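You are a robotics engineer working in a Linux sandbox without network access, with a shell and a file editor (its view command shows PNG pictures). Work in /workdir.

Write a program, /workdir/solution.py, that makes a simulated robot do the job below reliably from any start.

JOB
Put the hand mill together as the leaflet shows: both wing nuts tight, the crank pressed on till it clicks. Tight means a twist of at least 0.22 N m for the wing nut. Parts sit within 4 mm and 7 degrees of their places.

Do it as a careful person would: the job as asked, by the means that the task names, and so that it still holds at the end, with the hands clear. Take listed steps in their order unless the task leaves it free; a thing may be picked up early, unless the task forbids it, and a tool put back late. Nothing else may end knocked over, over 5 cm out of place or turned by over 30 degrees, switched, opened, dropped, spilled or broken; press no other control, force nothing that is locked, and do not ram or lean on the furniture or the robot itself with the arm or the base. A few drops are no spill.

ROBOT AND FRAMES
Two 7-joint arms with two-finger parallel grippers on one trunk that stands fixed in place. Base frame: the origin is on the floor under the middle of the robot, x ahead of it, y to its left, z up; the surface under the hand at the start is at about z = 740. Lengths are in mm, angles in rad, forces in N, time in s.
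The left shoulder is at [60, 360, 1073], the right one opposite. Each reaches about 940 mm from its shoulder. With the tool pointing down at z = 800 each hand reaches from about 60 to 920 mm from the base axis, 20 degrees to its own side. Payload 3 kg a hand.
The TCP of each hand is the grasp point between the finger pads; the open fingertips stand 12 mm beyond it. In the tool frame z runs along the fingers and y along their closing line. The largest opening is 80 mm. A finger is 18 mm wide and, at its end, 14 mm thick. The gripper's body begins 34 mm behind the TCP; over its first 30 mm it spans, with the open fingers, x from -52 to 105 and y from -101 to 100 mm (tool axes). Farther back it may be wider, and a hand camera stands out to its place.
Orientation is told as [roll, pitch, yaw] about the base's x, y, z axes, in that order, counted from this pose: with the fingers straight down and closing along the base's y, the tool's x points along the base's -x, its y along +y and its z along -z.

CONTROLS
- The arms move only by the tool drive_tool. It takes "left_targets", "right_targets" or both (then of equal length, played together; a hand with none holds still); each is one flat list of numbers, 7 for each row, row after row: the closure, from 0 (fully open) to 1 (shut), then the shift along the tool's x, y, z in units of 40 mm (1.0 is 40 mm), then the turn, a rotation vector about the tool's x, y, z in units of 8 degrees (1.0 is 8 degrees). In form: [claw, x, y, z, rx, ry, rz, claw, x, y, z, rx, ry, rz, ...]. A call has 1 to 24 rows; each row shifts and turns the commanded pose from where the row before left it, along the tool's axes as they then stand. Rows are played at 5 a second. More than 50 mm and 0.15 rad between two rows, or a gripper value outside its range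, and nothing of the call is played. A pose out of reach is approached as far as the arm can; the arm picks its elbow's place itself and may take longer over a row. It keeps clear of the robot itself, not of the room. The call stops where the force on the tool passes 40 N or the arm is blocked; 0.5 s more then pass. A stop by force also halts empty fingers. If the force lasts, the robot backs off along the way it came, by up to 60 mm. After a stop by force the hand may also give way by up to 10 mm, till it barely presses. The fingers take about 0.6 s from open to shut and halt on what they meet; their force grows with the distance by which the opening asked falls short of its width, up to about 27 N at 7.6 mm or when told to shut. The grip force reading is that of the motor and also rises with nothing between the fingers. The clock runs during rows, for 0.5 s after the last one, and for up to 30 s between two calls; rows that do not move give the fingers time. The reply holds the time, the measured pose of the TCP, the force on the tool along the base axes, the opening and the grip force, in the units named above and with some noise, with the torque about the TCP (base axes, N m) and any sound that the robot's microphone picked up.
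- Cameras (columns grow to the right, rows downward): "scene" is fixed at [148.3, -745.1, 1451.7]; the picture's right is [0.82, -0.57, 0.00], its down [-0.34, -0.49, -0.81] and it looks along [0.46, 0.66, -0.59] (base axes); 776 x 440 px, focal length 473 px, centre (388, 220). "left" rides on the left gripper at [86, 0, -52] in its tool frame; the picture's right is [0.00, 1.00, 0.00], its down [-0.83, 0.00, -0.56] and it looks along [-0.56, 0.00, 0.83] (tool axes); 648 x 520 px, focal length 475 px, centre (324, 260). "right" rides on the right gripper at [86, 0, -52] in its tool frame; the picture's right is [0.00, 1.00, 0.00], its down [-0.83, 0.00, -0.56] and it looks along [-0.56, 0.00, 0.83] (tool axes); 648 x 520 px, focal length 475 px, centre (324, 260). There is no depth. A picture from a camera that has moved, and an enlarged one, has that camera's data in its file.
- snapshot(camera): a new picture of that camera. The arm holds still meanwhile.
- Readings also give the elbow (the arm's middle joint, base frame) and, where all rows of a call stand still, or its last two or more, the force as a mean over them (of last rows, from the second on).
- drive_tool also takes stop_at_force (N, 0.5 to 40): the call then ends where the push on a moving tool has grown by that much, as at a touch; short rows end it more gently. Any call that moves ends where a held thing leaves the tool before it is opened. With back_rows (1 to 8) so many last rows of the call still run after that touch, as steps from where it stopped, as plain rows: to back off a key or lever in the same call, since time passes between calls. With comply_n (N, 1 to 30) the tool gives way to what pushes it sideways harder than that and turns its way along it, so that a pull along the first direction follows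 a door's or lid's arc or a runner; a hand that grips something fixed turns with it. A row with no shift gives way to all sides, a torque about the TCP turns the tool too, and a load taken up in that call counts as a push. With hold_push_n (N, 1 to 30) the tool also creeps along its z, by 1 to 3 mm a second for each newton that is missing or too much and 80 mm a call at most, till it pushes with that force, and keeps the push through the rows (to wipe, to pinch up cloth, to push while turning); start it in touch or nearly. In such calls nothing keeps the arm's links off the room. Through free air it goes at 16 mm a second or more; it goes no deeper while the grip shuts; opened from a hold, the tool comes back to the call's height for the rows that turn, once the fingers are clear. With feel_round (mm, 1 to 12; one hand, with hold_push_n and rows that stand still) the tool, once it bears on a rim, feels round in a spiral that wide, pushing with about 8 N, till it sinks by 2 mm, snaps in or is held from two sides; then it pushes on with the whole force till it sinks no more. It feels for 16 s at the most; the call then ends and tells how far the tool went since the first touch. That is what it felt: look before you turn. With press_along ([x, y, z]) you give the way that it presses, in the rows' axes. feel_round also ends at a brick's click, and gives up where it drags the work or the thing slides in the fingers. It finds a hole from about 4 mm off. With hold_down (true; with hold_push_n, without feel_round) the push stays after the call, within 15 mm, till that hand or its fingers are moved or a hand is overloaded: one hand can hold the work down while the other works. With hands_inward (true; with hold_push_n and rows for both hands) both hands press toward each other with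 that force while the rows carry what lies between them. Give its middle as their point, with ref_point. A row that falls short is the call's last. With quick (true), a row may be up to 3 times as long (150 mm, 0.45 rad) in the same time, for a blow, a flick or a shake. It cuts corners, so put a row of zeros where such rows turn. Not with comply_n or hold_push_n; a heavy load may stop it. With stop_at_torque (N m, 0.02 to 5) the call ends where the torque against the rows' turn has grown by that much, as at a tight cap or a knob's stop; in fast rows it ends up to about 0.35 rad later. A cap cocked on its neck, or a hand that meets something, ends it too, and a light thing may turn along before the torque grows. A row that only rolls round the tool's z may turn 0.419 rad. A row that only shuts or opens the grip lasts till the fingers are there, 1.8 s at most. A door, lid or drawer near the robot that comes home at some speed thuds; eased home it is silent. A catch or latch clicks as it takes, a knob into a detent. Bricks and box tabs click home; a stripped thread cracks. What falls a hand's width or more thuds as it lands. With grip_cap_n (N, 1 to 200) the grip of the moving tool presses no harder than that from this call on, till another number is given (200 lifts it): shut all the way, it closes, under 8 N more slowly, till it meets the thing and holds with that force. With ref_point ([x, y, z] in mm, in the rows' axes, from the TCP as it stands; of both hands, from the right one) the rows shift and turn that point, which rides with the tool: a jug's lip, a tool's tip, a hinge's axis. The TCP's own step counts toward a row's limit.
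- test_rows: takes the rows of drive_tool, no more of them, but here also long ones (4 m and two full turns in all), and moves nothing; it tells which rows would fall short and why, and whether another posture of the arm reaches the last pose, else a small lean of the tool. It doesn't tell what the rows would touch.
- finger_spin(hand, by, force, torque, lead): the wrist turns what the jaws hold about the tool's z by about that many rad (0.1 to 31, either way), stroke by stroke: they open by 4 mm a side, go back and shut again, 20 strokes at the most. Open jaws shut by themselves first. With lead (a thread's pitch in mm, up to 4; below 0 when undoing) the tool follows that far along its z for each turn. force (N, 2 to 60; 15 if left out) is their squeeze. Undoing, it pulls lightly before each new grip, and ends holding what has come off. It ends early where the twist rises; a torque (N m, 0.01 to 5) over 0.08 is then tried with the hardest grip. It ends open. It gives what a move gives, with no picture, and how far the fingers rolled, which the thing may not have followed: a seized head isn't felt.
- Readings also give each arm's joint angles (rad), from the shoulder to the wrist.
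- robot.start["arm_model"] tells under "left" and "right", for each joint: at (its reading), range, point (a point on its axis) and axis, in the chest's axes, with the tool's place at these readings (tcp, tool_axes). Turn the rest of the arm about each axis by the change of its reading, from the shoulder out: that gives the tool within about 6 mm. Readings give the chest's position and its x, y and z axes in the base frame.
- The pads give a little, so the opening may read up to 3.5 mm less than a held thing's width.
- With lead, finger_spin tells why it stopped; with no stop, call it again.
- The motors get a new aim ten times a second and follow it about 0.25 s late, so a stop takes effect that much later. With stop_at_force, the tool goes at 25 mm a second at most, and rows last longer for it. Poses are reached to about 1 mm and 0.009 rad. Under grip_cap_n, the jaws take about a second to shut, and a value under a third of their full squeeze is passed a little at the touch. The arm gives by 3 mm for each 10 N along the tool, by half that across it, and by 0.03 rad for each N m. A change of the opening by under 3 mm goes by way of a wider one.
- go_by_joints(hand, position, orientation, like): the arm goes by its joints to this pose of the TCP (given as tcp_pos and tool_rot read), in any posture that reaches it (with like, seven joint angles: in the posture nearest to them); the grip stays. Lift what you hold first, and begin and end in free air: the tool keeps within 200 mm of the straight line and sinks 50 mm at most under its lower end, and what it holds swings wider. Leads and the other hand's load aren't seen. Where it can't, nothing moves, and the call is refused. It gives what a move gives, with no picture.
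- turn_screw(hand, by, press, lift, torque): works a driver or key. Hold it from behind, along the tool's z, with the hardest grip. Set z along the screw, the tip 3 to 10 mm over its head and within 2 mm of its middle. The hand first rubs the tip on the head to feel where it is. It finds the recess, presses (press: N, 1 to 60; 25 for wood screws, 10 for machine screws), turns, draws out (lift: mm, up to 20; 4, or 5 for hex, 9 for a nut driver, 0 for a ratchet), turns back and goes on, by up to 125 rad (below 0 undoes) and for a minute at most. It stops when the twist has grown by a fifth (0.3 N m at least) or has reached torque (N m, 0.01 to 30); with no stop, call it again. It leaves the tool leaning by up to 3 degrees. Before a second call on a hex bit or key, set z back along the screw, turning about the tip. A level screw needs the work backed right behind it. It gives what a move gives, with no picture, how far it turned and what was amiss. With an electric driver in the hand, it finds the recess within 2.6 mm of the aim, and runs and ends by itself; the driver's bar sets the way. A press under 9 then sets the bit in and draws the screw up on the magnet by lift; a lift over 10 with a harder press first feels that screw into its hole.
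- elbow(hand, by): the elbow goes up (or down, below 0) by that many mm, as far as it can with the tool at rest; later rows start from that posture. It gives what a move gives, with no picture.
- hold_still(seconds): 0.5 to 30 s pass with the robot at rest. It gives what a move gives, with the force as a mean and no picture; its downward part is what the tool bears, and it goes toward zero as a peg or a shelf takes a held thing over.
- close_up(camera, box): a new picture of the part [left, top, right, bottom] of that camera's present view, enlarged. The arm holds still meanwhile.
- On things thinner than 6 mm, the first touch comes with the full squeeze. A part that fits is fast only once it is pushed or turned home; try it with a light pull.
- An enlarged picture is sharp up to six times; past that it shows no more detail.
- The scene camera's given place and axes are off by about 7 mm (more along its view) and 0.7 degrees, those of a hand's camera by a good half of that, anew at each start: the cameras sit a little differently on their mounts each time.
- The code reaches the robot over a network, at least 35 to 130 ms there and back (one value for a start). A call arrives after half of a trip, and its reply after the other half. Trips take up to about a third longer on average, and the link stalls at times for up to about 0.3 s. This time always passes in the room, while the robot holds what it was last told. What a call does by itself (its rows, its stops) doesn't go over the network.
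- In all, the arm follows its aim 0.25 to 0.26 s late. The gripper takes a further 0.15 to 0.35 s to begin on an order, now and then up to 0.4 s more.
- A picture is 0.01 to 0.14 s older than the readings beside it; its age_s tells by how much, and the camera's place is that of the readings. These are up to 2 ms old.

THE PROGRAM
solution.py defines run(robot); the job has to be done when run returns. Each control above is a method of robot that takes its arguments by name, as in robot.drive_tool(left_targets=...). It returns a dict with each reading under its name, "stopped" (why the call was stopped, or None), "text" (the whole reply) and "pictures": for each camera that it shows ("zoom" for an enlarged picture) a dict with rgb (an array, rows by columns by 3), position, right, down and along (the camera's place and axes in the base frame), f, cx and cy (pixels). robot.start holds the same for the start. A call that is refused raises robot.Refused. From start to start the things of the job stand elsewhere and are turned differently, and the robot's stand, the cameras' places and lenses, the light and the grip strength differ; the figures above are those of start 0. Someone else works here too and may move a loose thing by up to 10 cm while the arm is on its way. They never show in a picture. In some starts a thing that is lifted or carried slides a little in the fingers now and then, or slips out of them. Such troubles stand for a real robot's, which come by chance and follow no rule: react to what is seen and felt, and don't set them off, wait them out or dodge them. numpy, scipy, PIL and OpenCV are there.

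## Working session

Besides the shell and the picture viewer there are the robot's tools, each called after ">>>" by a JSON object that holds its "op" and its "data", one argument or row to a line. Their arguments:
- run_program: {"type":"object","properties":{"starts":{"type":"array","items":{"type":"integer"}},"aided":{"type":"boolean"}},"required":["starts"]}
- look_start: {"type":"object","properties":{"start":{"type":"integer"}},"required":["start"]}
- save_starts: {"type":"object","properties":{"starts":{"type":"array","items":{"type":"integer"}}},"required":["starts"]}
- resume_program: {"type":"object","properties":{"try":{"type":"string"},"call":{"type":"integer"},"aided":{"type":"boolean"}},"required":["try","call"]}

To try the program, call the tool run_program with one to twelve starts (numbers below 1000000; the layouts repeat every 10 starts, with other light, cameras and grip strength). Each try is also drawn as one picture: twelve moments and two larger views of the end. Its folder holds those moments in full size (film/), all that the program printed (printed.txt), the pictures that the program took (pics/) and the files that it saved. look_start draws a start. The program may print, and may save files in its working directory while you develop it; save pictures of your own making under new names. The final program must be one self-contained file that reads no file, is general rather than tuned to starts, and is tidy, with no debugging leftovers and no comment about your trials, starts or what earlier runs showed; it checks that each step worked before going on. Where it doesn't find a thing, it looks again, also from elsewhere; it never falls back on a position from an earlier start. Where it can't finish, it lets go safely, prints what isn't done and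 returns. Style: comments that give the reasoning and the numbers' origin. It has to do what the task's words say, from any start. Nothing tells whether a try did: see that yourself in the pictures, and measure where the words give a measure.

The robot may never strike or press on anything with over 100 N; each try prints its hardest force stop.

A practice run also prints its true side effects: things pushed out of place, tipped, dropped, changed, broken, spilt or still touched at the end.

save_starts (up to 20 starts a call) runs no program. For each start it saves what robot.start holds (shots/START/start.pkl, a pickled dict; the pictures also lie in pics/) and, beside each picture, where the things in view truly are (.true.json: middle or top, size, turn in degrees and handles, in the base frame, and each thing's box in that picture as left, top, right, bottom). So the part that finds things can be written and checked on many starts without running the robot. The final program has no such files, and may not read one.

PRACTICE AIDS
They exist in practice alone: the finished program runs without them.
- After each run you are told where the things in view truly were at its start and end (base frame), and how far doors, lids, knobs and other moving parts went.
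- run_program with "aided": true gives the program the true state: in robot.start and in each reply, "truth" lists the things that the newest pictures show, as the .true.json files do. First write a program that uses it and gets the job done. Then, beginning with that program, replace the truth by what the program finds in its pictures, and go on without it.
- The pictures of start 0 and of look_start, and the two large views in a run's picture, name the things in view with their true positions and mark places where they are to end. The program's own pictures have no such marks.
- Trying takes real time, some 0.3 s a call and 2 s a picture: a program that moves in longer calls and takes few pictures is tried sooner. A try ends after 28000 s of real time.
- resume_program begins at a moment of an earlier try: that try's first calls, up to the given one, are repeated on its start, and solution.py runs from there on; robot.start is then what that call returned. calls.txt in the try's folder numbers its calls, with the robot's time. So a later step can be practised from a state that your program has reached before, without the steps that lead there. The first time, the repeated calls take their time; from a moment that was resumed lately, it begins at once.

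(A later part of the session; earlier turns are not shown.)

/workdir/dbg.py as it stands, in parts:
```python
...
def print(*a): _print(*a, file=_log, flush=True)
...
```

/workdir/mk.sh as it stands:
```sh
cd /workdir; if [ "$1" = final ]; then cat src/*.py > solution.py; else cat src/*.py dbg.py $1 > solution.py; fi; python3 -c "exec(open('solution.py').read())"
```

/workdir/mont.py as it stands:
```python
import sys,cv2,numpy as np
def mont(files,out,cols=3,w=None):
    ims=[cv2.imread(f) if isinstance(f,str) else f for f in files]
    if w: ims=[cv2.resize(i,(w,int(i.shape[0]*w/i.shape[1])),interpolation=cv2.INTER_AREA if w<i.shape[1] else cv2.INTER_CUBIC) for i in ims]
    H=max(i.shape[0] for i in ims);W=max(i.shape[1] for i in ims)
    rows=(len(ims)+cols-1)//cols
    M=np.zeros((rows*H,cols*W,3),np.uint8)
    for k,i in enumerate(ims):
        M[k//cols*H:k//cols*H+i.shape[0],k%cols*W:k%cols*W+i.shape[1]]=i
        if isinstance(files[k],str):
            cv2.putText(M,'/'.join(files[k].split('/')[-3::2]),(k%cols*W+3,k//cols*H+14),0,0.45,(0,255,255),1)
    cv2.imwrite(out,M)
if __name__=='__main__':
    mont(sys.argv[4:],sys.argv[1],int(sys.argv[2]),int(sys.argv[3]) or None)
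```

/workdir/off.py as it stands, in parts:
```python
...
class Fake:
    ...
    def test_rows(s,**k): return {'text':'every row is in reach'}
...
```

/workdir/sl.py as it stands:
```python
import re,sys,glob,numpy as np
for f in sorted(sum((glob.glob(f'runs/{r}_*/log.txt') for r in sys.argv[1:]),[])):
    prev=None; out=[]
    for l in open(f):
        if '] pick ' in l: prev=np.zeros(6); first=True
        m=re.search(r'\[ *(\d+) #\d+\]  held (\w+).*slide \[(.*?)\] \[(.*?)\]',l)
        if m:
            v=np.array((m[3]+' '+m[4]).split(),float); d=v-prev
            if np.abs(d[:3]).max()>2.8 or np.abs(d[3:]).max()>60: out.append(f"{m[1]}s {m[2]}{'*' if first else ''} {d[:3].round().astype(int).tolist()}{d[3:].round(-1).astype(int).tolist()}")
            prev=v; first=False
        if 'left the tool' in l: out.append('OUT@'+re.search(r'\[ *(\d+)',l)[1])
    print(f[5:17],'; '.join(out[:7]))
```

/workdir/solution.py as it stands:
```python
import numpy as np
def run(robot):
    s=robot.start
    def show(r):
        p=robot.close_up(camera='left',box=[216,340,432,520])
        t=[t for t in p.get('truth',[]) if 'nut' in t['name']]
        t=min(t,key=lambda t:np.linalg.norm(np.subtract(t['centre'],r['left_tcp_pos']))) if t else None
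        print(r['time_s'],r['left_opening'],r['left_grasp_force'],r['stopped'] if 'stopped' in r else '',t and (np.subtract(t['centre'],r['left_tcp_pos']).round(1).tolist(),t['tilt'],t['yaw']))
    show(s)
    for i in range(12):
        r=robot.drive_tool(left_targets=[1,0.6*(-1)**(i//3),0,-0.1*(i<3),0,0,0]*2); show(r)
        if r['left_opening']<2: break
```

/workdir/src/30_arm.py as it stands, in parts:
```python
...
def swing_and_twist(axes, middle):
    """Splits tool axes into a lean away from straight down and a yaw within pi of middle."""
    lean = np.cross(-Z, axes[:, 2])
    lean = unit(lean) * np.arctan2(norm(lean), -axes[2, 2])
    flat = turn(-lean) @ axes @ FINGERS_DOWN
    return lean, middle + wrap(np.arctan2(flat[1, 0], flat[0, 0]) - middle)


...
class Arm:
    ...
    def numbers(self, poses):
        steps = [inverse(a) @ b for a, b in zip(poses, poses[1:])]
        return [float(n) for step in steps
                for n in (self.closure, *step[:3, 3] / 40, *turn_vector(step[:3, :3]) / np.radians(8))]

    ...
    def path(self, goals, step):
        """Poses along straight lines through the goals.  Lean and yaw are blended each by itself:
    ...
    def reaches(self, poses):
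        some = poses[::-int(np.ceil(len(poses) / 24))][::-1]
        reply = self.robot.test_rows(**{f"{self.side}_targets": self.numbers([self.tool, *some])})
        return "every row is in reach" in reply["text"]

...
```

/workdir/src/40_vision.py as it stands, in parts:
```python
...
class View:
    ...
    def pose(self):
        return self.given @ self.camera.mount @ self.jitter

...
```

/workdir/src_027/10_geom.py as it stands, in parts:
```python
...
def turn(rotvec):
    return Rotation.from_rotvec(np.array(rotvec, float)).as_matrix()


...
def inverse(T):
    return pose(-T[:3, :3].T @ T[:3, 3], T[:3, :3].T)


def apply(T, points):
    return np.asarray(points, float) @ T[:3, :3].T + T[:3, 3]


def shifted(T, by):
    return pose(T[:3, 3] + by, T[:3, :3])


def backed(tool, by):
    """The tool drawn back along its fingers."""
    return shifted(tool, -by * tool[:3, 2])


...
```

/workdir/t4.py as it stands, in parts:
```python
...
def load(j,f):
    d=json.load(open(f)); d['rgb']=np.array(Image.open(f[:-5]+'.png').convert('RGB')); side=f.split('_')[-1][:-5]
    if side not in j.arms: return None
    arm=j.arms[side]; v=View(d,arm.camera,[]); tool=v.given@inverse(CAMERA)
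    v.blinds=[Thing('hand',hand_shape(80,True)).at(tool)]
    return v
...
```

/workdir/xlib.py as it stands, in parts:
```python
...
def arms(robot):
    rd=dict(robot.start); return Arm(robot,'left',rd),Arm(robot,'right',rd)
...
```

```bash
cd /workdir && for f in $(grep -l "LOST wing nut" runs/0[23]*/log.txt); do echo "== $f"; grep -E "LOST wing|examine wing nut True|pick wing nut True|Trying again|Stopped|Not done|Done:|LET SLIP" $f | cut -c1-110 | head -24; done 2>/dev/null | head -230
```

```text
== runs/027_start30/log.txt
Trying again: the fingers did not get hold of the wing nut.
[ 321 #280] LOST wing nut [671.9 305.1 750.9] [([842.0, 361.0, 751.0], 0, -107.0), ([720.0, 278.0, 751.0], 0, 
[ 341 #299] pick wing nut True 14.2 0
[ 617 #464] pick wing nut True 14.1 0
Done: the mill is put together.
== runs/027_start33/log.txt
[  73 #61] LOST wing nut [682.   85.4 751. ] [([699.0, 86.0, 751.0], 0, 160.0), ([794.0, 376.0, 751.0], 0, 69.
[  94 #75] pick wing nut True 35.5 19
[ 313 #265] pick wing nut True 13.9 0
Trying again: the wing nut is not between the fingers.
Trying again: the wing nut is not between the fingers.
[ 638 #460] LOST wing nut [795.3 376.2 750.9] [([590.0, 26.0, 880.0], 90, -180.0), ([794.0, 376.0, 751.0], 0, 
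[ 655 #473] pick wing nut True 13.4 0
Done: the mill is put together.
== runs/027_start34/log.txt
[ 303 #270] LOST wing nut [658.8  81.4 751.1] [([693.0, 43.0, 751.0], 0, -112.0), ([739.0, 298.0, 751.0], 0, 1
[ 323 #283] pick wing nut True 14.2 0
Trying again: the wing nut is not between the fingers.
[ 614 #463] pick wing nut True 14.2 0
Trying again: the crank had to be moved first.
Trying again: the crank had to be moved first.
Trying again: the crank had to be moved first.
Trying again: the crank had to be moved first.
Trying again: the crank had to be moved first.
Trying again: the crank had to be moved first.
Stopped: the crank had to be moved first.
Not done: crank, hopper
== runs/027_start39/log.txt
[  89 #78] pick wing nut True 13.2 41
[  92 #80] LOST wing nut [769.4 239.  785.9] [([774.0, 236.0, 753.0], 27, 71.0), ([820.0, 315.0, 751.0], 0, -9
Trying again: the wing nut slipped out of the fingers.
[ 304 #268] LOST wing nut [770.2 230.7 750.7] [([828.0, 197.0, 751.0], 0, 73.0), ([820.0, 315.0, 751.0], 0, -9
[ 326 #288] pick wing nut True 14.2 0
[ 342 #306] LOST wing nut [590.7 142.3 880.1] [([633.0, 93.0, 747.0], 90, 142.0), ([820.0, 315.0, 751.0], 0, -
Trying again: the wing nut slipped out of the fingers.
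Trying again: the wing nut is not to be seen.
Trying again: the wing nut lies where it cannot be gripped.
Trying again: the wing nut lies where it cannot be gripped.
Trying again: the wing nut lies where it cannot be gripped.
Trying again: the wing nut lies where it cannot be gripped.
Stopped: the wing nut lies where it cannot be gripped.
Not done: wing nut, wing nut, crank, hopper
== runs/029_start54/log.txt
Trying again: the fingers did not get hold of the hopper.
[ 141 #126] LET SLIP hopper [632.9, -619.6, 845.6] 0.1
Trying again: the hopper slipped out of the fingers.
[ 388 #340] LET SLIP bridge [591.2, -37.7, 885.9] 0.0
Trying again: the bridge slipped out of the fingers.
[ 473 #404] pick wing nut True 13.9 0
[ 777 #600] pick wing nut True 13.8 0
[ 793 #614] LET SLIP wing nut [709.5, -47.5, 880.0] 0.0
[ 797 #614] LOST wing nut [710.3 -49.4 880.4] [([590.0, -74.0, 880.0], 90, -180.0), ([707.0, -79.0, 751.0], 0,
Trying again: the wing nut slipped out of the fingers.
[ 813 #624] examine wing nut True s1.65 e0.73  [708.2 -78.8 750.6] tilt 2  err[ 1.2  0.2 -0.4] tilt0 [64, 65, 
Trying again: the wing nut lies where it cannot be gripped.
Trying again: the wing nut lies where it cannot be gripped.
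Trying again: the wing nut lies where it cannot be gripped.
Trying again: the wing nut lies where it cannot be gripped.
Trying again: the wing nut lies where it cannot be gripped.
Stopped: the wing nut lies where it cannot be gripped.
Not done: wing nut, crank, hopper
== runs/029_start56/log.txt
[ 297 #268] pick wing nut True 14.2 0
[ 314 #292] LET SLIP wing nut [639.6, -4.9, 879.1] 0.0
[ 318 #292] LOST wing nut [639.9  -7.2 880.3] [([814.0, 117.0, 751.0], 0, 159.0), ([640.0, -33.0, 751.0], 0, 9
Trying again: the wing nut slipped out of the fingers.
[ 333 #302] examine wing nut True s1.62 e0.72  [640.5 -32.7 751. ] tilt 0  err[ 0.5  0.3 -0. ] tilt0 [39, 40, 
Trying again: the wing nut lies where it cannot be gripped.
Trying again: the wing nut lies where it cannot be gripped.
Trying again: the wing nut lies where it cannot be gripped.
Trying again: the wing nut lies where it cannot be gripped.
Trying again: the wing nut lies where it cannot be gripped.
Stopped: the wing nut lies where it cannot be gripped.
Not done: wing nut, wing nut, crank, hopper
== runs/029_start57/log.txt
[  91 #78] pick wing nut True 13.2 8
[  99 #87] LET SLIP wing nut [689.5, 299.8, 783.0] 0.4
[ 103 #87] LOST wing nut [690.1 300.5 777.3] [([767.0, 403.0, 751.0], 0, -113.0), ([689.0, 300.0, 751.0], 0, -
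Trying again: the wing nut slipped out of the fingers.
[ 119 #97] examine wing nut True s1.74 e0.75  [690.3 300.  750.5] tilt 1  err[ 1.3 -0.  -0.5] tilt0 [4, 5, 6]
[ 340 #292] pick wing nut True 14.2 0
[ 647 #490] pick wing nut True 13.8 0
[ 658 #504] LET SLIP wing nut [709.5, 52.9, 879.9] 0.1
[ 663 #504] LOST wing nut [709.4  49.5 881. ] [([710.0, 15.0, 751.0], 0, -98.0), ([590.0, 26.0, 880.0], 90, -1
Trying again: the wing nut slipped out of the fingers.
[ 677 #517] examine wing nut True s1.76 e0.76  [710.2  16.2 751.3] tilt 1  err[0.2 1.2 0.3] tilt0 [47, 48, 49]
Trying again: the wing nut lies where it cannot be gripped.
Trying again: the wing nut lies where it cannot be gripped.
Trying again: the wing nut lies where it cannot be gripped.
Trying again: the wing nut lies where it cannot be gripped.
Trying again: the wing nut lies where it cannot be gripped.
Stopped: the wing nut lies where it cannot be gripped.
Not done: wing nut, crank, hopper
== runs/033_start103/log.txt
[  94 #81] pick wing nut True 34.7 12
Trying again: the fingers did not get hold of the wing nut.
[ 354 #321] LOST wing nut [686.7 300.4 750.5] []
[ 372 #332] examine wing nut True s1.71 e0.76  [593.1 307.9 749.5] tilt 1  [40, 41, 42]
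[ 398 #351] pick wing nut True 14.1 0
Trying again: the wing nut keeps being elsewhere.
Trying again: the wing nut keeps being elsewhere.
[ 739 #586] pick wing nut True 14.1 0
Done: the mill is put together.
== runs/033_start104/log.txt
[ 363 #316] pick wing nut True 13.9 0
[ 668 #497] pick wing nut True 14.1 0
[ 687 #508] LOST wing nut [708.7 -50.  879.5] []
Trying again: the wing nut slipped out of the fingers.
[ 706 #524] examine wing nut True s1.67 e0.66  [ 729.  -132.   746.3] tilt 89  [46, 47, 48]
Trying again: the wing nut lies where it cannot be gripped.
Trying again: the wing nut lies where it cannot be gripped.
Trying again: the wing nut lies where it cannot be gripped.
Trying again: the wing nut lies where it cannot be gripped.
Trying again: the wing nut lies where it cannot be gripped.
Stopped: the wing nut lies where it cannot be gripped.
Not done: wing nut, crank, hopper
== runs/033_start106/log.txt
Trying again: the fingers did not get hold of the bridge.
[ 377 #319] pick wing nut True 14.4 0
[ 696 #514] pick wing nut True 14.5 0
[ 700 #516] LOST wing nut [805.  100.5 877.2] []
Trying again: the wing nut slipped out of the fingers.
[ 718 #527] examine wing nut True s1.73 e0.76  [837.9  36.3 752. ] tilt 1  [53, 54, 55]
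[ 742 #547] pick wing nut True 3.3 12
Trying again: the wing nut had to be moved first.
[ 767 #567] LOST wing nut [779.3  90.  751.1] []
[ 782 #577] examine wing nut True s1.71 e0.77  [770.5 110.1 751.5] tilt 1  [59, 60, 61]
[ 803 #594] pick wing nut True 14.1 0
Done: the mill is put together.
== runs/033_start107/log.txt
[  91 #77] pick wing nut True 35.2 12
[ 349 #312] pick wing nut True 14.3 0
Trying again: the fingers did not get hold of the wing nut.
[ 682 #534] LOST wing nut [767.4 402.6 750.6] []
[ 697 #544] examine wing nut True s1.76 e0.76  [734.3 444.7 750.8] tilt 1  [48, 49, 50]
[ 712 #554] pick wing nut True 14.1 0
Done: the mill is put together.
== runs/033_start108/log.txt
[ 309 #267] pick wing nut True 14.3 0
Trying again: the fingers did not get hold of the wing nut.
[ 616 #457] LOST wing nut [794.5 121.6 750.2] []
[ 629 #467] examine wing nut True s1.67 e0.73  [744.1  82.  750.6] tilt 0  [39, 40, 41]
[ 652 #482] pick wing nut True 35.9 12
Trying again: the wing nut had to be moved first.
[ 689 #512] pick wing nut True 14.3 0
Done: the mill is put together.
== runs/033_start109/log.txt
Trying again: the fingers did not get hold of the wing nut.
[ 107 #81] LOST wing nut [646.4 119.5 750.2] []
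[ 123 #91] examine wing nut True s1.71 e0.72  [637.3  99.4 751. ] tilt 1  [4, 5, 6]
Trying again: the wing nut lies where it cannot be gripped.
Trying again: the wing nut lies where it cannot be gripped.
Trying again: the wing nut lies where it cannot be gripped.
Trying again: the wing nut lies where it cannot be gripped.
Trying again: the wing nut lies where it cannot be gripped.
Stopped: the wing nut lies where it cannot be gripped.
Not done: auger, eared plate, hubbed plate, bridge, wing nut, wing nut, crank, hopper
== runs/033_start110/log.txt
[ 304 #260] pick wing nut True 14.2 0
[ 307 #262] LOST wing nut [628.6 109.2 824.1] []
Trying again: the wing nut slipped out of the fingers.
[ 324 #272] examine wing nut True s1.64 e0.68  [666.9 180.2 747.1] tilt 85  [31, 32, 33]
Trying again: the fingers did not get hold of the wing nut.
[ 376 #308] pick wing nut True 34.9 2
Trying again: the wing nut does not go on.
[ 651 #633] LOST wing nut [ 568.5  475.1 1050. ] []
Trying again: the wing nut slipped out of the fingers.
[ 665 #647] examine wing nut True s1.61 e0.66  [554.6 410.1 746.6] tilt 89  [96, 97, 98]
[ 684 #661] pick wing nut True 34.2 6
Trying again: the wing nut is not between the fingers.
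Trying again: the wing nut is not between the fingers.
Stopped: the wing nut is not between the fingers.
Not done: wing nut, wing nut, crank, hopper
```

```bash
cd /workdir && python3 sl.py 027 028 029 033 | cut -c1-330
```

```text
027_start30/ 1018s hopper* [-3, -1, 4][-10, 30, 0]
027_start31/ 94s wing* [-1, -3, 0][10, 10, -80]; 954s crank* [0, 0, 0][-30, -120, 0]; 1011s crank* [0, 1, -3][-10, -80, 0]; 1041s crank* [1, 0, -4][30, -70, 0]; 1183s hopper* [0, 0, 3][0, -10, -10]
027_start32/ 1068s hopper* [-2, 0, 3][-10, 30, 0]
027_start33/ 661s wing* [0, 1, 1][40, -210, 30]; 667s wing [0, 0, 0][-30, -210, -20]; 1068s hopper* [-1, -1, 4][-20, 10, 0]
027_start34/ 92s hopper* [-1, -4, 4][-10, 20, 0]; 950s crank* [-1, 0, 4][-20, 20, 0]; 1031s crank* [0, 0, 3][-20, 30, 0]; 1060s crank* [0, 0, 4][-20, 20, 0]; 1084s crank* [0, 0, 4][-20, 30, 0]; 1112s crank* [1, 0, 3][-10, 30, 0]
027_start35/ OUT@937; 1052s hopper* [1, -4, 5][-20, -20, -10]
027_start36/ 1023s hopper* [0, -1, 3][-10, 30, 20]
027_start37/ 1063s hopper* [-2, 0, 4][-10, 20, -10]
027_start38/ 994s hopper* [-3, -2, 4][-20, 50, 10]
027_start39/ OUT@341
028_start40/ 
028_start41/ 
028_start42/ 
028_start43/ 
028_start44/ 
028_start45/ 
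028_start46/ 
028_start47/ 
028_start48/ 
028_start49/ 
028_start50/ 
028_start51/ 
029_start52/ 91s wing* [-3, -2, 3][-150, 200, 20]; 104s wing [0, 0, 0][80, 10, -20]; 117s wing [1, -1, 0][50, 70, -70]; 137s wing [0, -1, -1][80, 0, -20]; 170s wing [1, 1, 2][-70, 0, 40]; 280s wing [1, -1, 0][80, -20, 10]; 305s wing [1, 4, 3][-180, -10, 30]
029_start53/ 
029_start54/ 138s hopper* [0, 0, 3][0, 20, 10]; 191s auger* [0, 1, -10][80, 0, 0]; 479s wing* [0, 1, -1][30, -110, 10]
029_start55/ 
029_start56/ 
029_start57/ 96s wing* [0, -2, 0][20, -140, 0]
029_start58/ 208s hubbed* [2, 0, -2][0, -120, 0]
029_start59/ 
029_start60/ 
029_start61/ 95s wing* [4, -3, 1][20, -30, 60]; OUT@126; 300s auger* [0, 4, 0][-50, 0, 0]
033_start100 100s auger* [0, 0, -3][30, 0, 0]; 1038s hopper* [2, 0, 5][-10, -50, -20]
033_start101 
033_start102 1125s hopper* [-1, 0, 4][-10, 10, 0]
033_start103 1186s hopper* [-1, 1, 3][-10, 10, 0]
033_start104 100s hopper* [-2, 1, 5][-10, 30, 10]; OUT@686
033_start105 1018s hopper* [-1, 0, 5][-20, 20, 0]
033_start106 153s eared* [-5, 0, 0][0, -20, 0]; 213s hubbed* [-5, -1, 1][0, 70, 0]; OUT@696; 745s wing* [6, -8, 7][0, -10, -90]; 1266s hopper* [3, 0, 4][-20, -40, -10]
033_start107 1152s hopper* [-3, 0, 4][-20, 40, -10]
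033_start108 1128s hopper* [-3, 0, 3][-10, 30, 0]
033_start109 
033_start110 OUT@304; 389s wing* [0, -1, 0][-70, -250, 490]; OUT@647; OUT@704
033_start111 
```

```bash
cd /workdir && cat runs/035_start110/log.txt | cut -c1-200 | head -60; cat runs/035_start110/printed.txt | cut -c1-200 | head -60
```

```text
303.9 14.2 24.5 None ([-0.8, -1.0, -3.3], 0, -131.0)
305.0 14.2 24.8 None ([-0.3, -1.2, -2.9], 0, -131.0)
306.0 14.2 24.7 None ([-0.4, -1.0, -3.1], 0, -131.0)
307.3 0.0 16.3 None ([6.3, 6.3, -31.1], 0, -131.0)cat: runs/035_start110/log.txt: No such file or directory
```

```bash
cd /workdir && cat runs/027_*/log.txt runs/033_*/log.txt runs/029_*/log.txt | grep " inspect " | sed -E 's/.*inspect ([a-z]+)( [a-z]+)? +(e[0-9.]+ )*e([0-9.]+) +\[ *([-0-9.]+).*/\1 \4 \5/' | sort | awk '{a[$1]=a[$1]" "$2"("$3")"} END{for(k in a) print k, a[k]}' | cut -c1-700; cat kin.py | head -60
```

```text
hubbed  0.82(-0.) 0.82(-0.1) 0.82(0.) 0.82(0.1) 0.83(-0.) 0.83(-0.1) 0.83(-0.2) 0.83(-0.2) 0.83(0.) 0.83(0.1) 0.83(0.1) 0.83(0.3) 0.84(-0.1) 0.84(-0.1) 0.84(-0.1) 0.84(-0.2) 0.84(-0.2) 0.84(-0.3) 0.84(0.1) 0.85(-0.1) 0.85(-0.1) 0.85(0.2) 0.86(0.3)
hopper  0.64(1.7) 0.66(1.6) 0.67(1.2) 0.67(1.5) 0.68(1.6) 0.68(1.8) 0.68(1.8) 0.69(1.1) 0.69(1.2) 0.69(1.6) 0.70(1.4) 0.70(1.5) 0.70(1.6) 0.71(1.8) 0.73(1.8)
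eared  0.76(0.1) 0.77(-0.2) 0.77(0.3) 0.78(-0.) 0.78(-0.1) 0.79(-0.) 0.79(-0.1) 0.79(-0.1) 0.79(0.) 0.79(0.1) 0.80(-0.) 0.80(-0.1) 0.80(-0.1) 0.80(-0.1) 0.80(0.) 0.80(0.1) 0.80(0.1) 0.80(0.2) 0.80(0.2) 0.81(-0.) 0.81(-0.1) 0.81(-0.1) 0.81(-0.1) 0.81(-0.1) 0.81(-0.1) 0.81(0.2) 0.82(-0.2)
auger  0.74(-0.5) 0.75(2.) 0.76(0.3) 0.76(1.6) 0.77(-0.) 0.77(0.1) 0.77(0.4) 0.77(1.2) 0.77(1.3) 0.77(1.6) 0.78(1.) 0.78(1.7) 0.79(0.2) 0.79(0.3) 0.79(0.5) 0.79(1.1) 0.79(1.4) 0.80(0.2) 0.80(0.5) 0.80(0.7) 0.80(0.8) 0.80(0.9) 0.80(1.2) 0.80(1.3) 0.81(0.7) 0.81(0.8) 0.81(1.5) 0.82(1.)
wing  0.56(-5.5) 0.58(-11.1) 0.59(-5.1) 0.81(-1.1) 0.83(0.3) 0.84(-0.1) 0.84(0.5) 0.84(0.5) 0.85(-0.) 0.85(-0.) 0.85(-0.1) 0.85(-0.1) 0.85(-0.1) 0.85(-0.2) 0.85(-0.3) 0.85(-0.5) 0.85(0.) 0.85(0.1) 0.85(0.1) 0.85(0.2) 0.85(0.2) 0.85(0.2) 0.85(0.2) 0.85(0.2) 0.85(0.2) 0.85(0.2) 0.85(0.3) 0.85(0.3) 0.85(0.3) 0.85(0.3) 0.85(0.3) 0.85(0.3) 0.85(0.3) 0.85(0.4) 0.85(0.4) 0.85(0.4) 0.85(0.4) 0.85(0.5) 0.85(0.6) 0.85(2.4) 0.86(-0.) 0.86(-0.1) 0.86(-0.1) 0.86(-0.1) 0.86(-0.1) 0.86(-0.1) 0.86(-0.2) 0.86(-0.2) 0.86(-0.3) 0.86(-0.3) 0.86(-0.3) 0.86(-0.4) 0.86(-0.5) 0.86(0.) 0.86(0.1) 0.86(0.1) 0.86(0.1) 0.86(0.1) 0.86(0.1) 0.86(0.1) 0.86(0.1) 0.86(0.1) 0.86(0.2) 0.86(0.2) 0.86(0.2) 0.86(0.2) 0.86(0.2) 0.
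crank  0.71(-0.8) 0.72(-0.3) 0.72(-0.6) 0.73(-0.7) 0.73(-0.8) 0.73(-1.) 0.73(-1.3) 0.73(-1.4) 0.73(-1.6) 0.73(-2.5) 0.74(-1.4) 0.74(-1.7) 0.79(-0.9) 0.79(-1.) 0.79(-1.5) 0.80(-0.2)
bridge  0.74(-0.) 0.74(-0.2) 0.75(-0.1) 0.75(-0.3) 0.75(0.) 0.76(-0.1) 0.76(-0.2) 0.76(-0.2) 0.76(-0.2) 0.76(-0.2) 0.76(-0.2) 0.77(-0.) 0.77(-0.1) 0.77(-0.2) 0.77(-0.2) 0.77(-0.2) 0.77(-0.3) 0.77(-0.4) 0.78(-0.) 0.78(-0.2) 0.78(-0.2) 0.78(0.2) 0.79(0.)
import pickle,numpy as np
from lib0 import *
S=pickle.load(open('/workdir/shots/0/start.pkl','rb'))
def fk(hand,q,full=False):
    m=S['arm_model'][hand]; R=np.eye(3); t=np.zeros(3); pts=[];axs=[]
    for i in range(7):
        p=np.array(m['point'][i]);a=np.array(m['axis'][i])
        pts.append(R@p+t+A(0,0,1073));axs.append(R@a)
        Ri=rotm(unit(a)*(q[i]-m['at'][i])); t=t+R@(p-Ri@p); R=R@Ri
    P=R@np.array(m['tcp'])+t+A(0,0,1073); Rt=R@np.array(m['tool_axes']).T
    return (P,Rt,np.array(pts),np.array(axs)) if full else (P,Rt)
def ik(hand,P,Rt,q0=None,it=300):
    m=S['arm_model'][hand]; rg=np.array(m['range']); q=np.array(m['at'] if q0 is None else q0,float); mid=rg.mean(1); half=(rg[:,1]-rg[:,0])/2
    for k in range(it):
        p,R,pts,axs=fk(hand,q,True)
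        e=np.r_[(P-p)/300,rotv(Rt@R.T)]
        J=np.vstack([np.cross(axs,p-pts).T/300,axs.T])
        Ji=J.T@np.linalg.inv(J@J.T+1e-3*np.eye(6))
        n=np.linalg.norm(e); 
        dq=Ji@(e*min(1,0.2/max(n,1e-9)))+(np.eye(7)-Ji@J)@(-0.1*((q-mid)/half)**3)*(k<it-30)
        q=np.clip(q+dq,rg[:,0],rg[:,1])
    return q,n*300,np.min(np.minimum(q-rg[:,0],rg[:,1]-q))
if __name__=='__main__':
    np.set_printoptions(precision=2,suppress=True,linewidth=150)
    print(fk('left',[0.056,1.119,0.187,0.492,-0.159,1.541,-1.34])[0],[848.9,271.4,1000.2])
    print(fk('left',[0.054,0.942,0.028,1.115,0.017,1.632,0.073])[0],[707.2,305.9,863.])
    print(fk('right',[-0.316,0.325,0.094,2.065,-0.037,0.756,-1.297])[0],[634.7,-489.6,915.4])
    for P in ([600,-60,910],[720,-60,910],[600,140,910],[720,140,910]):
        for x in ([0,0,1],[1,0,0],[-1,0,0],[0,0,-1]):
            print('nut',P,x,*ik('left',A(*P),frame([0,-1,0],x)))
    for P in ([910,178,820],[960,303,820],[910,453,820],[660,-60,940],[660,140,940]):
        for pit in (0,-0.3,-0.5,-0.7):
            print('plate',P,pit,*ik('left',A(*P),rpy2R([0,pit,0])))
```

```bash
cd /workdir && python3 mont.py m.jpg 3 640 runs/033_start110/d033* runs/033_start110/d034* runs/033_start110/d035* runs/033_start110/d036* runs/033_start110/d037* runs/033_start110/d099* && python3 - <<'E'
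import pickle,numpy as np
s=pickle.load(open('/workdir/shots/0/start.pkl','rb'))
np.set_printoptions(precision=2,suppress=True)
m=s['arm_model']['left']
for k,v in m.items(): print(k,np.array(v))
E
```

```text
at [ 0.09 -0.05  0.05  1.94  0.    1.26  0.13]
range [[-2.86  2.86]
 [-1.73  1.73]
 [-2.86  2.86]
 [ 0.1   3.04]
 [-2.86  2.86]
 [-0.58  3.12]
 [-3.65  2.08]]
point [[ 60.  360.    0. ]
 [ 60.  360.    0. ]
 [ 44.1 361.4 315.6]
 [125.7 350.3 319.8]
 [512.8 297.8 279.1]
 [512.8 297.8 279.1]
 [600.  286.  172.1]]
axis [[ 0.    0.   -1.  ]
 [ 0.09  1.    0.  ]
 [ 0.05 -0.   -1.  ]
 [ 0.13  0.99  0.  ]
 [-0.94  0.13  0.31]
 [ 0.13  0.99  0.  ]
 [-0.    0.    1.  ]]
slides [False False False False False False False]
tcp [600.  286.   72.1]
tool_axes [[-1. -0. -0.]
 [-0.  1.  0.]
 [ 0.  0. -1.]]
```

View /workdir/m.jpg

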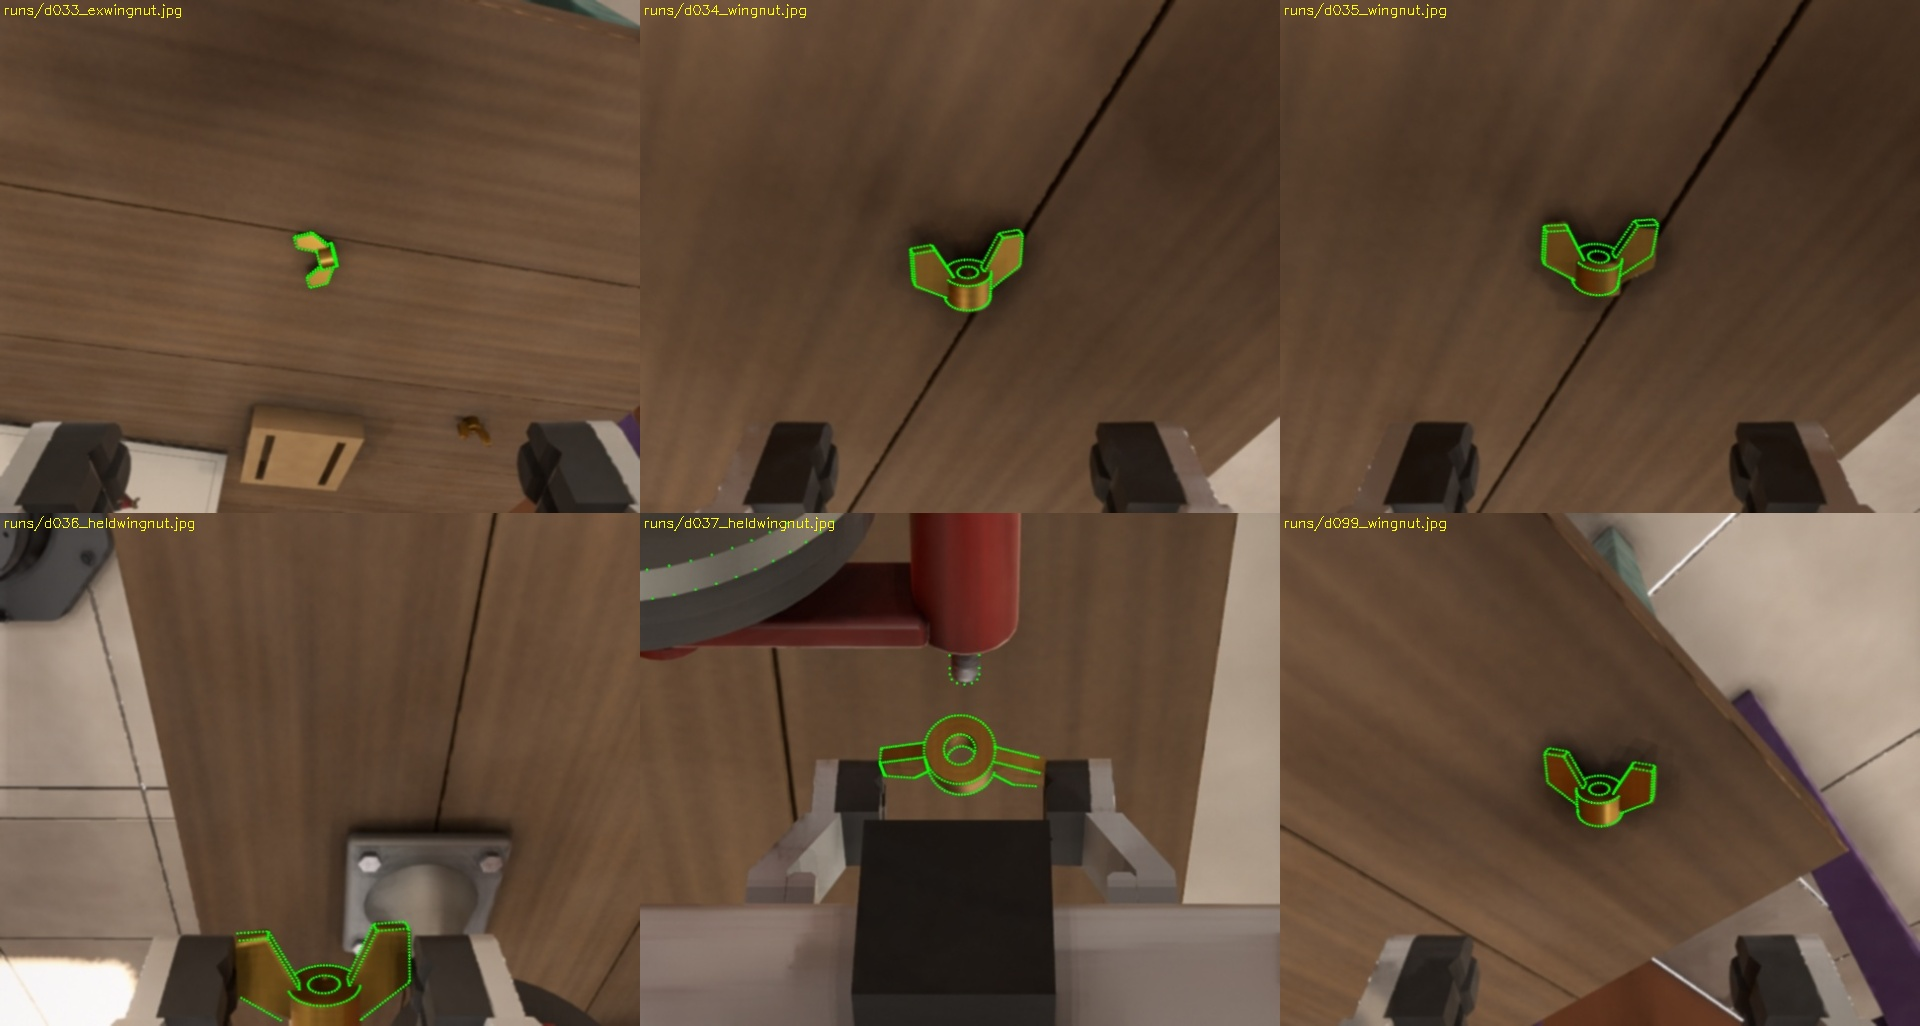

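```bash
cd /workdir && cat > x.py <<'E'
def run(robot):
    j=Job(robot); rng=np.random.default_rng(0)
    out=open('probe.txt','w')
    for side in ('left','right'):
        arm=j.arms[side]; n=0
        while n<130:
            T=pose((rng.uniform(520,1000),rng.uniform(-250,500)*arm.sign,rng.uniform(755,900)),turn(Z*rng.uniform(-np.pi,np.pi))@turn(Y*rng.uniform(-.5,.8))@turn(X*rng.uniform(-.3,.3))@FINGERS_DOWN)
            v=apply(inverse(backed(T,207)),arm.shoulder); st=np.hypot(v[2],np.hypot(v[0],v[1])-88); q7=np.arctan2(v[1],v[0])
            if not (690<st<730 if n%2 else st<700): continue
            n+=1
            poses=arm.path([shifted(T,Z*100),T],36)
            some = poses[::-int(np.ceil(len(poses) / 24))][::-1]
            r=robot.test_rows(**{f"{side}_targets": arm.numbers([arm.tool, *some])})['text']
            lean,yaw=swing_and_twist(T[:3,:3],arm.easy_yaw)
            _print(side,'%.0f %.2f %.2f'%(st,q7,yaw),int('every row is in reach' in r),len(some),r[:230].replace('\n',' '),file=out,flush=True)
    _print(robot.start['arm_model']['right']['range'])
E
sh mk.sh x.py
```

```text
(no output)
```

>>> {"op": "run_program", "data": {
  "starts": [0]
}}

```text
start 0: the program ran to its end; ended at 15 s after 260 calls; force stops 0; side effects: none; picture: runs/036_start0/film.png
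truly, at the start (base frame, mm): mill auger middle [566.0, 243.0, 758.0], turned -13.0 degrees; eared grinding plate middle [910.0, 178.0, 787.0], turned 0.0 degrees; hubbed grinding plate middle [910.0, 253.0, 786.0], turned 121.0 degrees; mill bridge middle [684.0, 26.0, 750.0], turned 73.0 degrees; mill hopper middle [820.0, -364.0, 782.0], turned 80.0 degrees; wing nut middle [842.0, 361.0, 751.0], turned -107.0 degrees; wing nut middle [671.0, 304.0, 751.0], turned -131.0 degrees; mill crank middle [660.0, -440.0, 752.0], turned 153.0 degrees
truly, at the end (base frame, mm): mill auger middle [566.0, 243.0, 758.0], turned -13.0 degrees; eared grinding plate middle [910.0, 178.0, 787.0], turned 0.0 degrees; hubbed grinding plate middle [910.0, 253.0, 786.0], turned 121.0 degrees; mill bridge middle [684.0, 26.0, 750.0], turned 73.0 degrees; mill hopper middle [820.0, -364.0, 782.0], turned 80.0 degrees; wing nut middle [842.0, 361.0, 751.0], turned -107.0 degrees; wing nut middle [671.0, 304.0, 751.0], turned -131.0 degrees; mill crank middle [660.0, -440.0, 752.0], turned 153.0 degrees
[[-2.86234, 2.86234], [-1.72788, 1.72788], [-2.86234, 2.86234], [0.10472, 3.03687], [-2.86234, 2.86234], [-0.57596, 3.12414], [-3.64774, 2.07694]]
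```

```bash
cd /workdir && python3 - <<'E'
import re
L=[l.split(' ',6) for l in open('runs/036_start0/probe.txt')]
for side in ('left','right'):
    R=[(float(l[1]),float(l[2]),float(l[3]),int(l[4]),int(l[5]),l[6].strip()) for l in L if l[0]==side]
    print(side,'ok near limit',sorted([(r[0],r[1]) for r in R if r[3] and r[0]>700]))
    print(' ok q7 extremes',sorted([(r[1],r[2]) for r in R if r[3] and 1.6<r[1]<3.2]))
    for r in sorted(R):
        if not r[3] and r[0]<722: print('  FAIL',r[:5],re.sub(r'left hand would fall short|right hand would fall short','',r[5])[:150])
E
```

```text
left ok near limit [(701.0, -2.63), (701.0, 2.01), (701.0, 2.65), (702.0, 1.11), (707.0, 3.08), (710.0, -0.98), (711.0, -0.96), (711.0, -0.6), (712.0, -2.86), (712.0, -2.28), (712.0, 0.34), (713.0, -1.89), (714.0, -0.79), (714.0, 0.45), (714.0, 0.53), (715.0, 0.77), (715.0, 3.02), (716.0, -0.33), (716.0, 2.8), (717.0, 0.84), (718.0, -2.71), (718.0, -2.45), (718.0, -0.64), (718.0, 0.25), (719.0, -2.86), (719.0, 1.42), (720.0, 0.31), (724.0, 2.13)]
 ok q7 extremes [(1.77, 1.68), (1.84, -4.15), (1.87, 1.36), (1.95, -4.24), (1.95, -4.04), (2.01, 1.93), (2.13, 1.66), (2.34, 2.0), (2.35, -4.06), (2.35, 1.73), (2.52, -3.98), (2.56, -3.46), (2.57, -3.73), (2.65, -3.54), (2.66, -3.35), (2.68, -3.45), (2.74, -3.2), (2.8, -3.55), (2.8, -3.49), (2.91, -3.36), (3.02, -3.84), (3.02, -3.46), (3.08, -3.81), (3.11, -3.29)]
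  FAIL (613.0, 2.53, 2.03, 0, 22) : row 19 (row 19: the arm would meet the other arm; short by 4.0 mm and 0.017 rad; another posture of the arm reaches the last pose)
  FAIL (633.0, 2.5, 1.91, 0, 21) : row 16, 17, 18 (row 16: the arm would meet the other arm; short by 5.0 mm and 0.035 rad; another posture of the arm reaches the last pose)
  FAIL (659.0, -2.27, -3.0, 0, 16) : row 13, 14, 15, 16 (row 13: the arm would meet the other arm; short by 17.0 mm and 0.105 rad; another posture of the arm reaches the last pose)
  FAIL (674.0, -1.24, -1.86, 0, 21) : row 16, 17, 18 (row 16: the arm would meet the other arm; short by 9.0 mm and 0.052 rad; another posture of the arm reaches the last pose)
  FAIL (685.0, 1.4, 0.55, 0, 19) : row 11, 12, 13, 14, 15, 16 (row 11: the arm would meet the other arm; short by 10.0 mm and 0.017 rad; no clear posture reaches the last pose from he
  FAIL (687.0, -0.87, -1.7, 0, 19) : row 12, 13, 14, 15, 16 (row 12: the arm would meet the other arm; short by 21.0 mm and 0.07 rad; another posture of the arm reaches the last pose)
  FAIL (692.0, -0.08, -0.9, 0, 17) : row 10, 11, 12, 13, 14 (row 10: the arm would meet the other arm; short by 4.0 mm and 0.0 rad; another posture of the arm reaches the last pose)
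  FAIL (694.0, 2.49, 1.93, 0, 21) : row 19, 20, 21 (row 19: joint 2, 7 at its end (1 is at the shoulder); short by 21.0 mm and 0.0 rad; another posture of the arm reaches the last pose
  FAIL (696.0, -1.92, -2.71, 0, 14) : row 10, 11, 12, 13, 14 (row 10: the arm would meet the other arm; short by 21.0 mm and 0.105 rad; another posture of the arm reaches the last pose)
  FAIL (699.0, -2.4, -3.18, 0, 17) : row 14, 15, 16, 17 (row 14: the arm would meet the other arm; short by 18.0 mm and 0.105 rad; another posture of the arm reaches the last pose)
  FAIL (702.0, -1.04, -2.07, 0, 23) : row 12, 13, 14, 15, 16, 17, 18, 19, 20, 21, 22, 23 (row 12: the arm would meet the other arm; short by 25.0 mm and 0.087 rad; another posture of the
  FAIL (706.0, 1.67, 0.9, 0, 17) : row 12, 14 (row 12: the arm would meet the other arm; short by 35.0 mm and 0.07 rad; another posture of the arm reaches the last pose)
  FAIL (711.0, 1.13, 0.29, 0, 19) : row 12, 13, 14, 15, 16 (row 12: the arm would meet the other arm; short by 22.0 mm and 0.017 rad; another posture of the arm reaches the last pose)
  FAIL (714.0, -0.27, -0.45, 0, 11) : row 8 (row 8: the arm is stretched; short by 5.0 mm and 0.0 rad; another posture of the arm reaches the last pose)
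  FAIL (714.0, 2.61, 1.83, 0, 20) : row 13, 14, 15, 16, 17 (row 13: the arm would meet the other arm; short by 19.0 mm and 0.07 rad; another posture of the arm reaches the last pose)
  FAIL (715.0, -1.22, -1.21, 0, 15) : row 12 (row 12: the arm is stretched; short by 6.0 mm and 0.017 rad; another posture of the arm reaches the last pose)
  FAIL (718.0, 0.41, 0.61, 0, 13) : row 10 (row 10: the arm is stretched; short by 7.0 mm and 0.017 rad; another posture of the arm reaches the last pose)
  FAIL (718.0, 1.62, 1.14, 0, 16) : row 13 (row 13: the arm is stretched; short by 7.0 mm and 0.017 rad; another posture of the arm reaches the last pose)
  FAIL (721.0, -2.09, -2.17, 0, 24) : row 21 (row 21: the arm is stretched; short by 5.0 mm and 0.035 rad; another posture of the arm reaches the last pose)
right ok near limit [(701.0, 2.37), (703.0, -1.07), (705.0, 2.86), (706.0, -3.05), (707.0, -2.36), (707.0, 1.98), (708.0, -2.69), (710.0, -1.27), (710.0, 1.54), (710.0, 2.8), (711.0, -2.79), (711.0, -2.69), (712.0, 0.68), (712.0, 2.35), (714.0, 0.33), (715.0, -0.57), (715.0, 1.82), (716.0, -0.02), (716.0, 0.77), (716.0, 2.81), (717.0, -1.67), (717.0, 2.02), (718.0, 0.22), (719.0, 0.99), (721.0, -3.14)]
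 ok q7 extremes [(1.64, 2.47), (1.72, 2.34), (1.73, 2.12), (1.74, 1.71), (1.82, 1.96), (1.9, 1.92), (1.9, 2.28), (1.98, 2.08), (2.02, 2.62), (2.02, 2.69), (2.15, 2.27), (2.22, 2.93), (2.26, 2.23), (2.35, 2.15), (2.37, 2.86), (2.44, 2.6), (2.49, 2.74), (2.7, 3.76), (2.79, 3.03), (2.8, 2.88), (2.81, 2.91), (2.84, 3.32), (2.86, 3.41), (2.95, 3.3), (2.97, 2.97), (2.98, 3.66), (3.02, 3.07), (3.07, 2.86)]
  FAIL (679.0, -2.56, -2.02, 0, 22) : row 19 (row 19: the arm would meet the other arm; short by 18.0 mm and 0.07 rad; another posture of the arm reaches the last pose)
  FAIL (706.0, -2.22, 3.84, 0, 19) : row 18, 19 (row 18: joint 7 at its end (1 is at the shoulder); short by 21.0 mm and 0.052 rad; another posture of the arm reaches the last pose)
  FAIL (706.0, 1.38, 2.29, 0, 24) : row 17, 18, 19, 20, 21, 22, 23, 24 (row 17: the arm would meet the other arm; short by 21.0 mm and 0.087 rad; another posture of the arm reaches the
  FAIL (707.0, -0.75, 0.1, 0, 18) : row 14, 15 (row 14: the arm would meet the other arm; short by 30.0 mm and 0.035 rad; another posture of the arm reaches the last pose)
  FAIL (709.0, -2.31, 3.95, 0, 20) : row 19, 20 (row 19: joint 7 at its end (1 is at the shoulder); short by 14.0 mm and 0.035 rad; another posture of the arm reaches the last pose)
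  FAIL (709.0, -1.5, -0.58, 0, 17) : row 12, 13, 14 (row 12: the arm would meet the other arm; short by 35.0 mm and 0.052 rad; another posture of the arm reaches the last pose)
  FAIL (711.0, 0.57, 1.21, 0, 15) : row 12 (row 12: the arm is stretched; short by 5.0 mm and 0.017 rad; another posture of the arm reaches the last pose)
  FAIL (711.0, 0.97, 1.75, 0, 20) : row 15, 16, 17 (row 15: the arm would meet the other arm; short by 20.0 mm and 0.07 rad; another posture of the arm reaches the last pose)
  FAIL (715.0, -1.83, -0.82, 0, 18) : row 13, 14, 15 (row 13: the arm would meet the other arm; short by 26.0 mm and 0.052 rad; another posture of the arm reaches the last pose)
  FAIL (716.0, 1.59, 1.6, 0, 19) : row 16 (row 16: the arm is stretched; short by 11.0 mm and 0.052 rad; another posture of the arm reaches the last pose)
  FAIL (718.0, -0.38, 0.22, 0, 12) : row 9 (row 9: the arm is stretched; short by 12.0 mm and 0.017 rad; another posture of the arm reaches the last pose)
  FAIL (720.0, -0.76, -0.26, 0, 14) : row 11 (row 11: the arm is stretched; short by 8.0 mm and 0.0 rad; another posture of the arm reaches the last pose)
```

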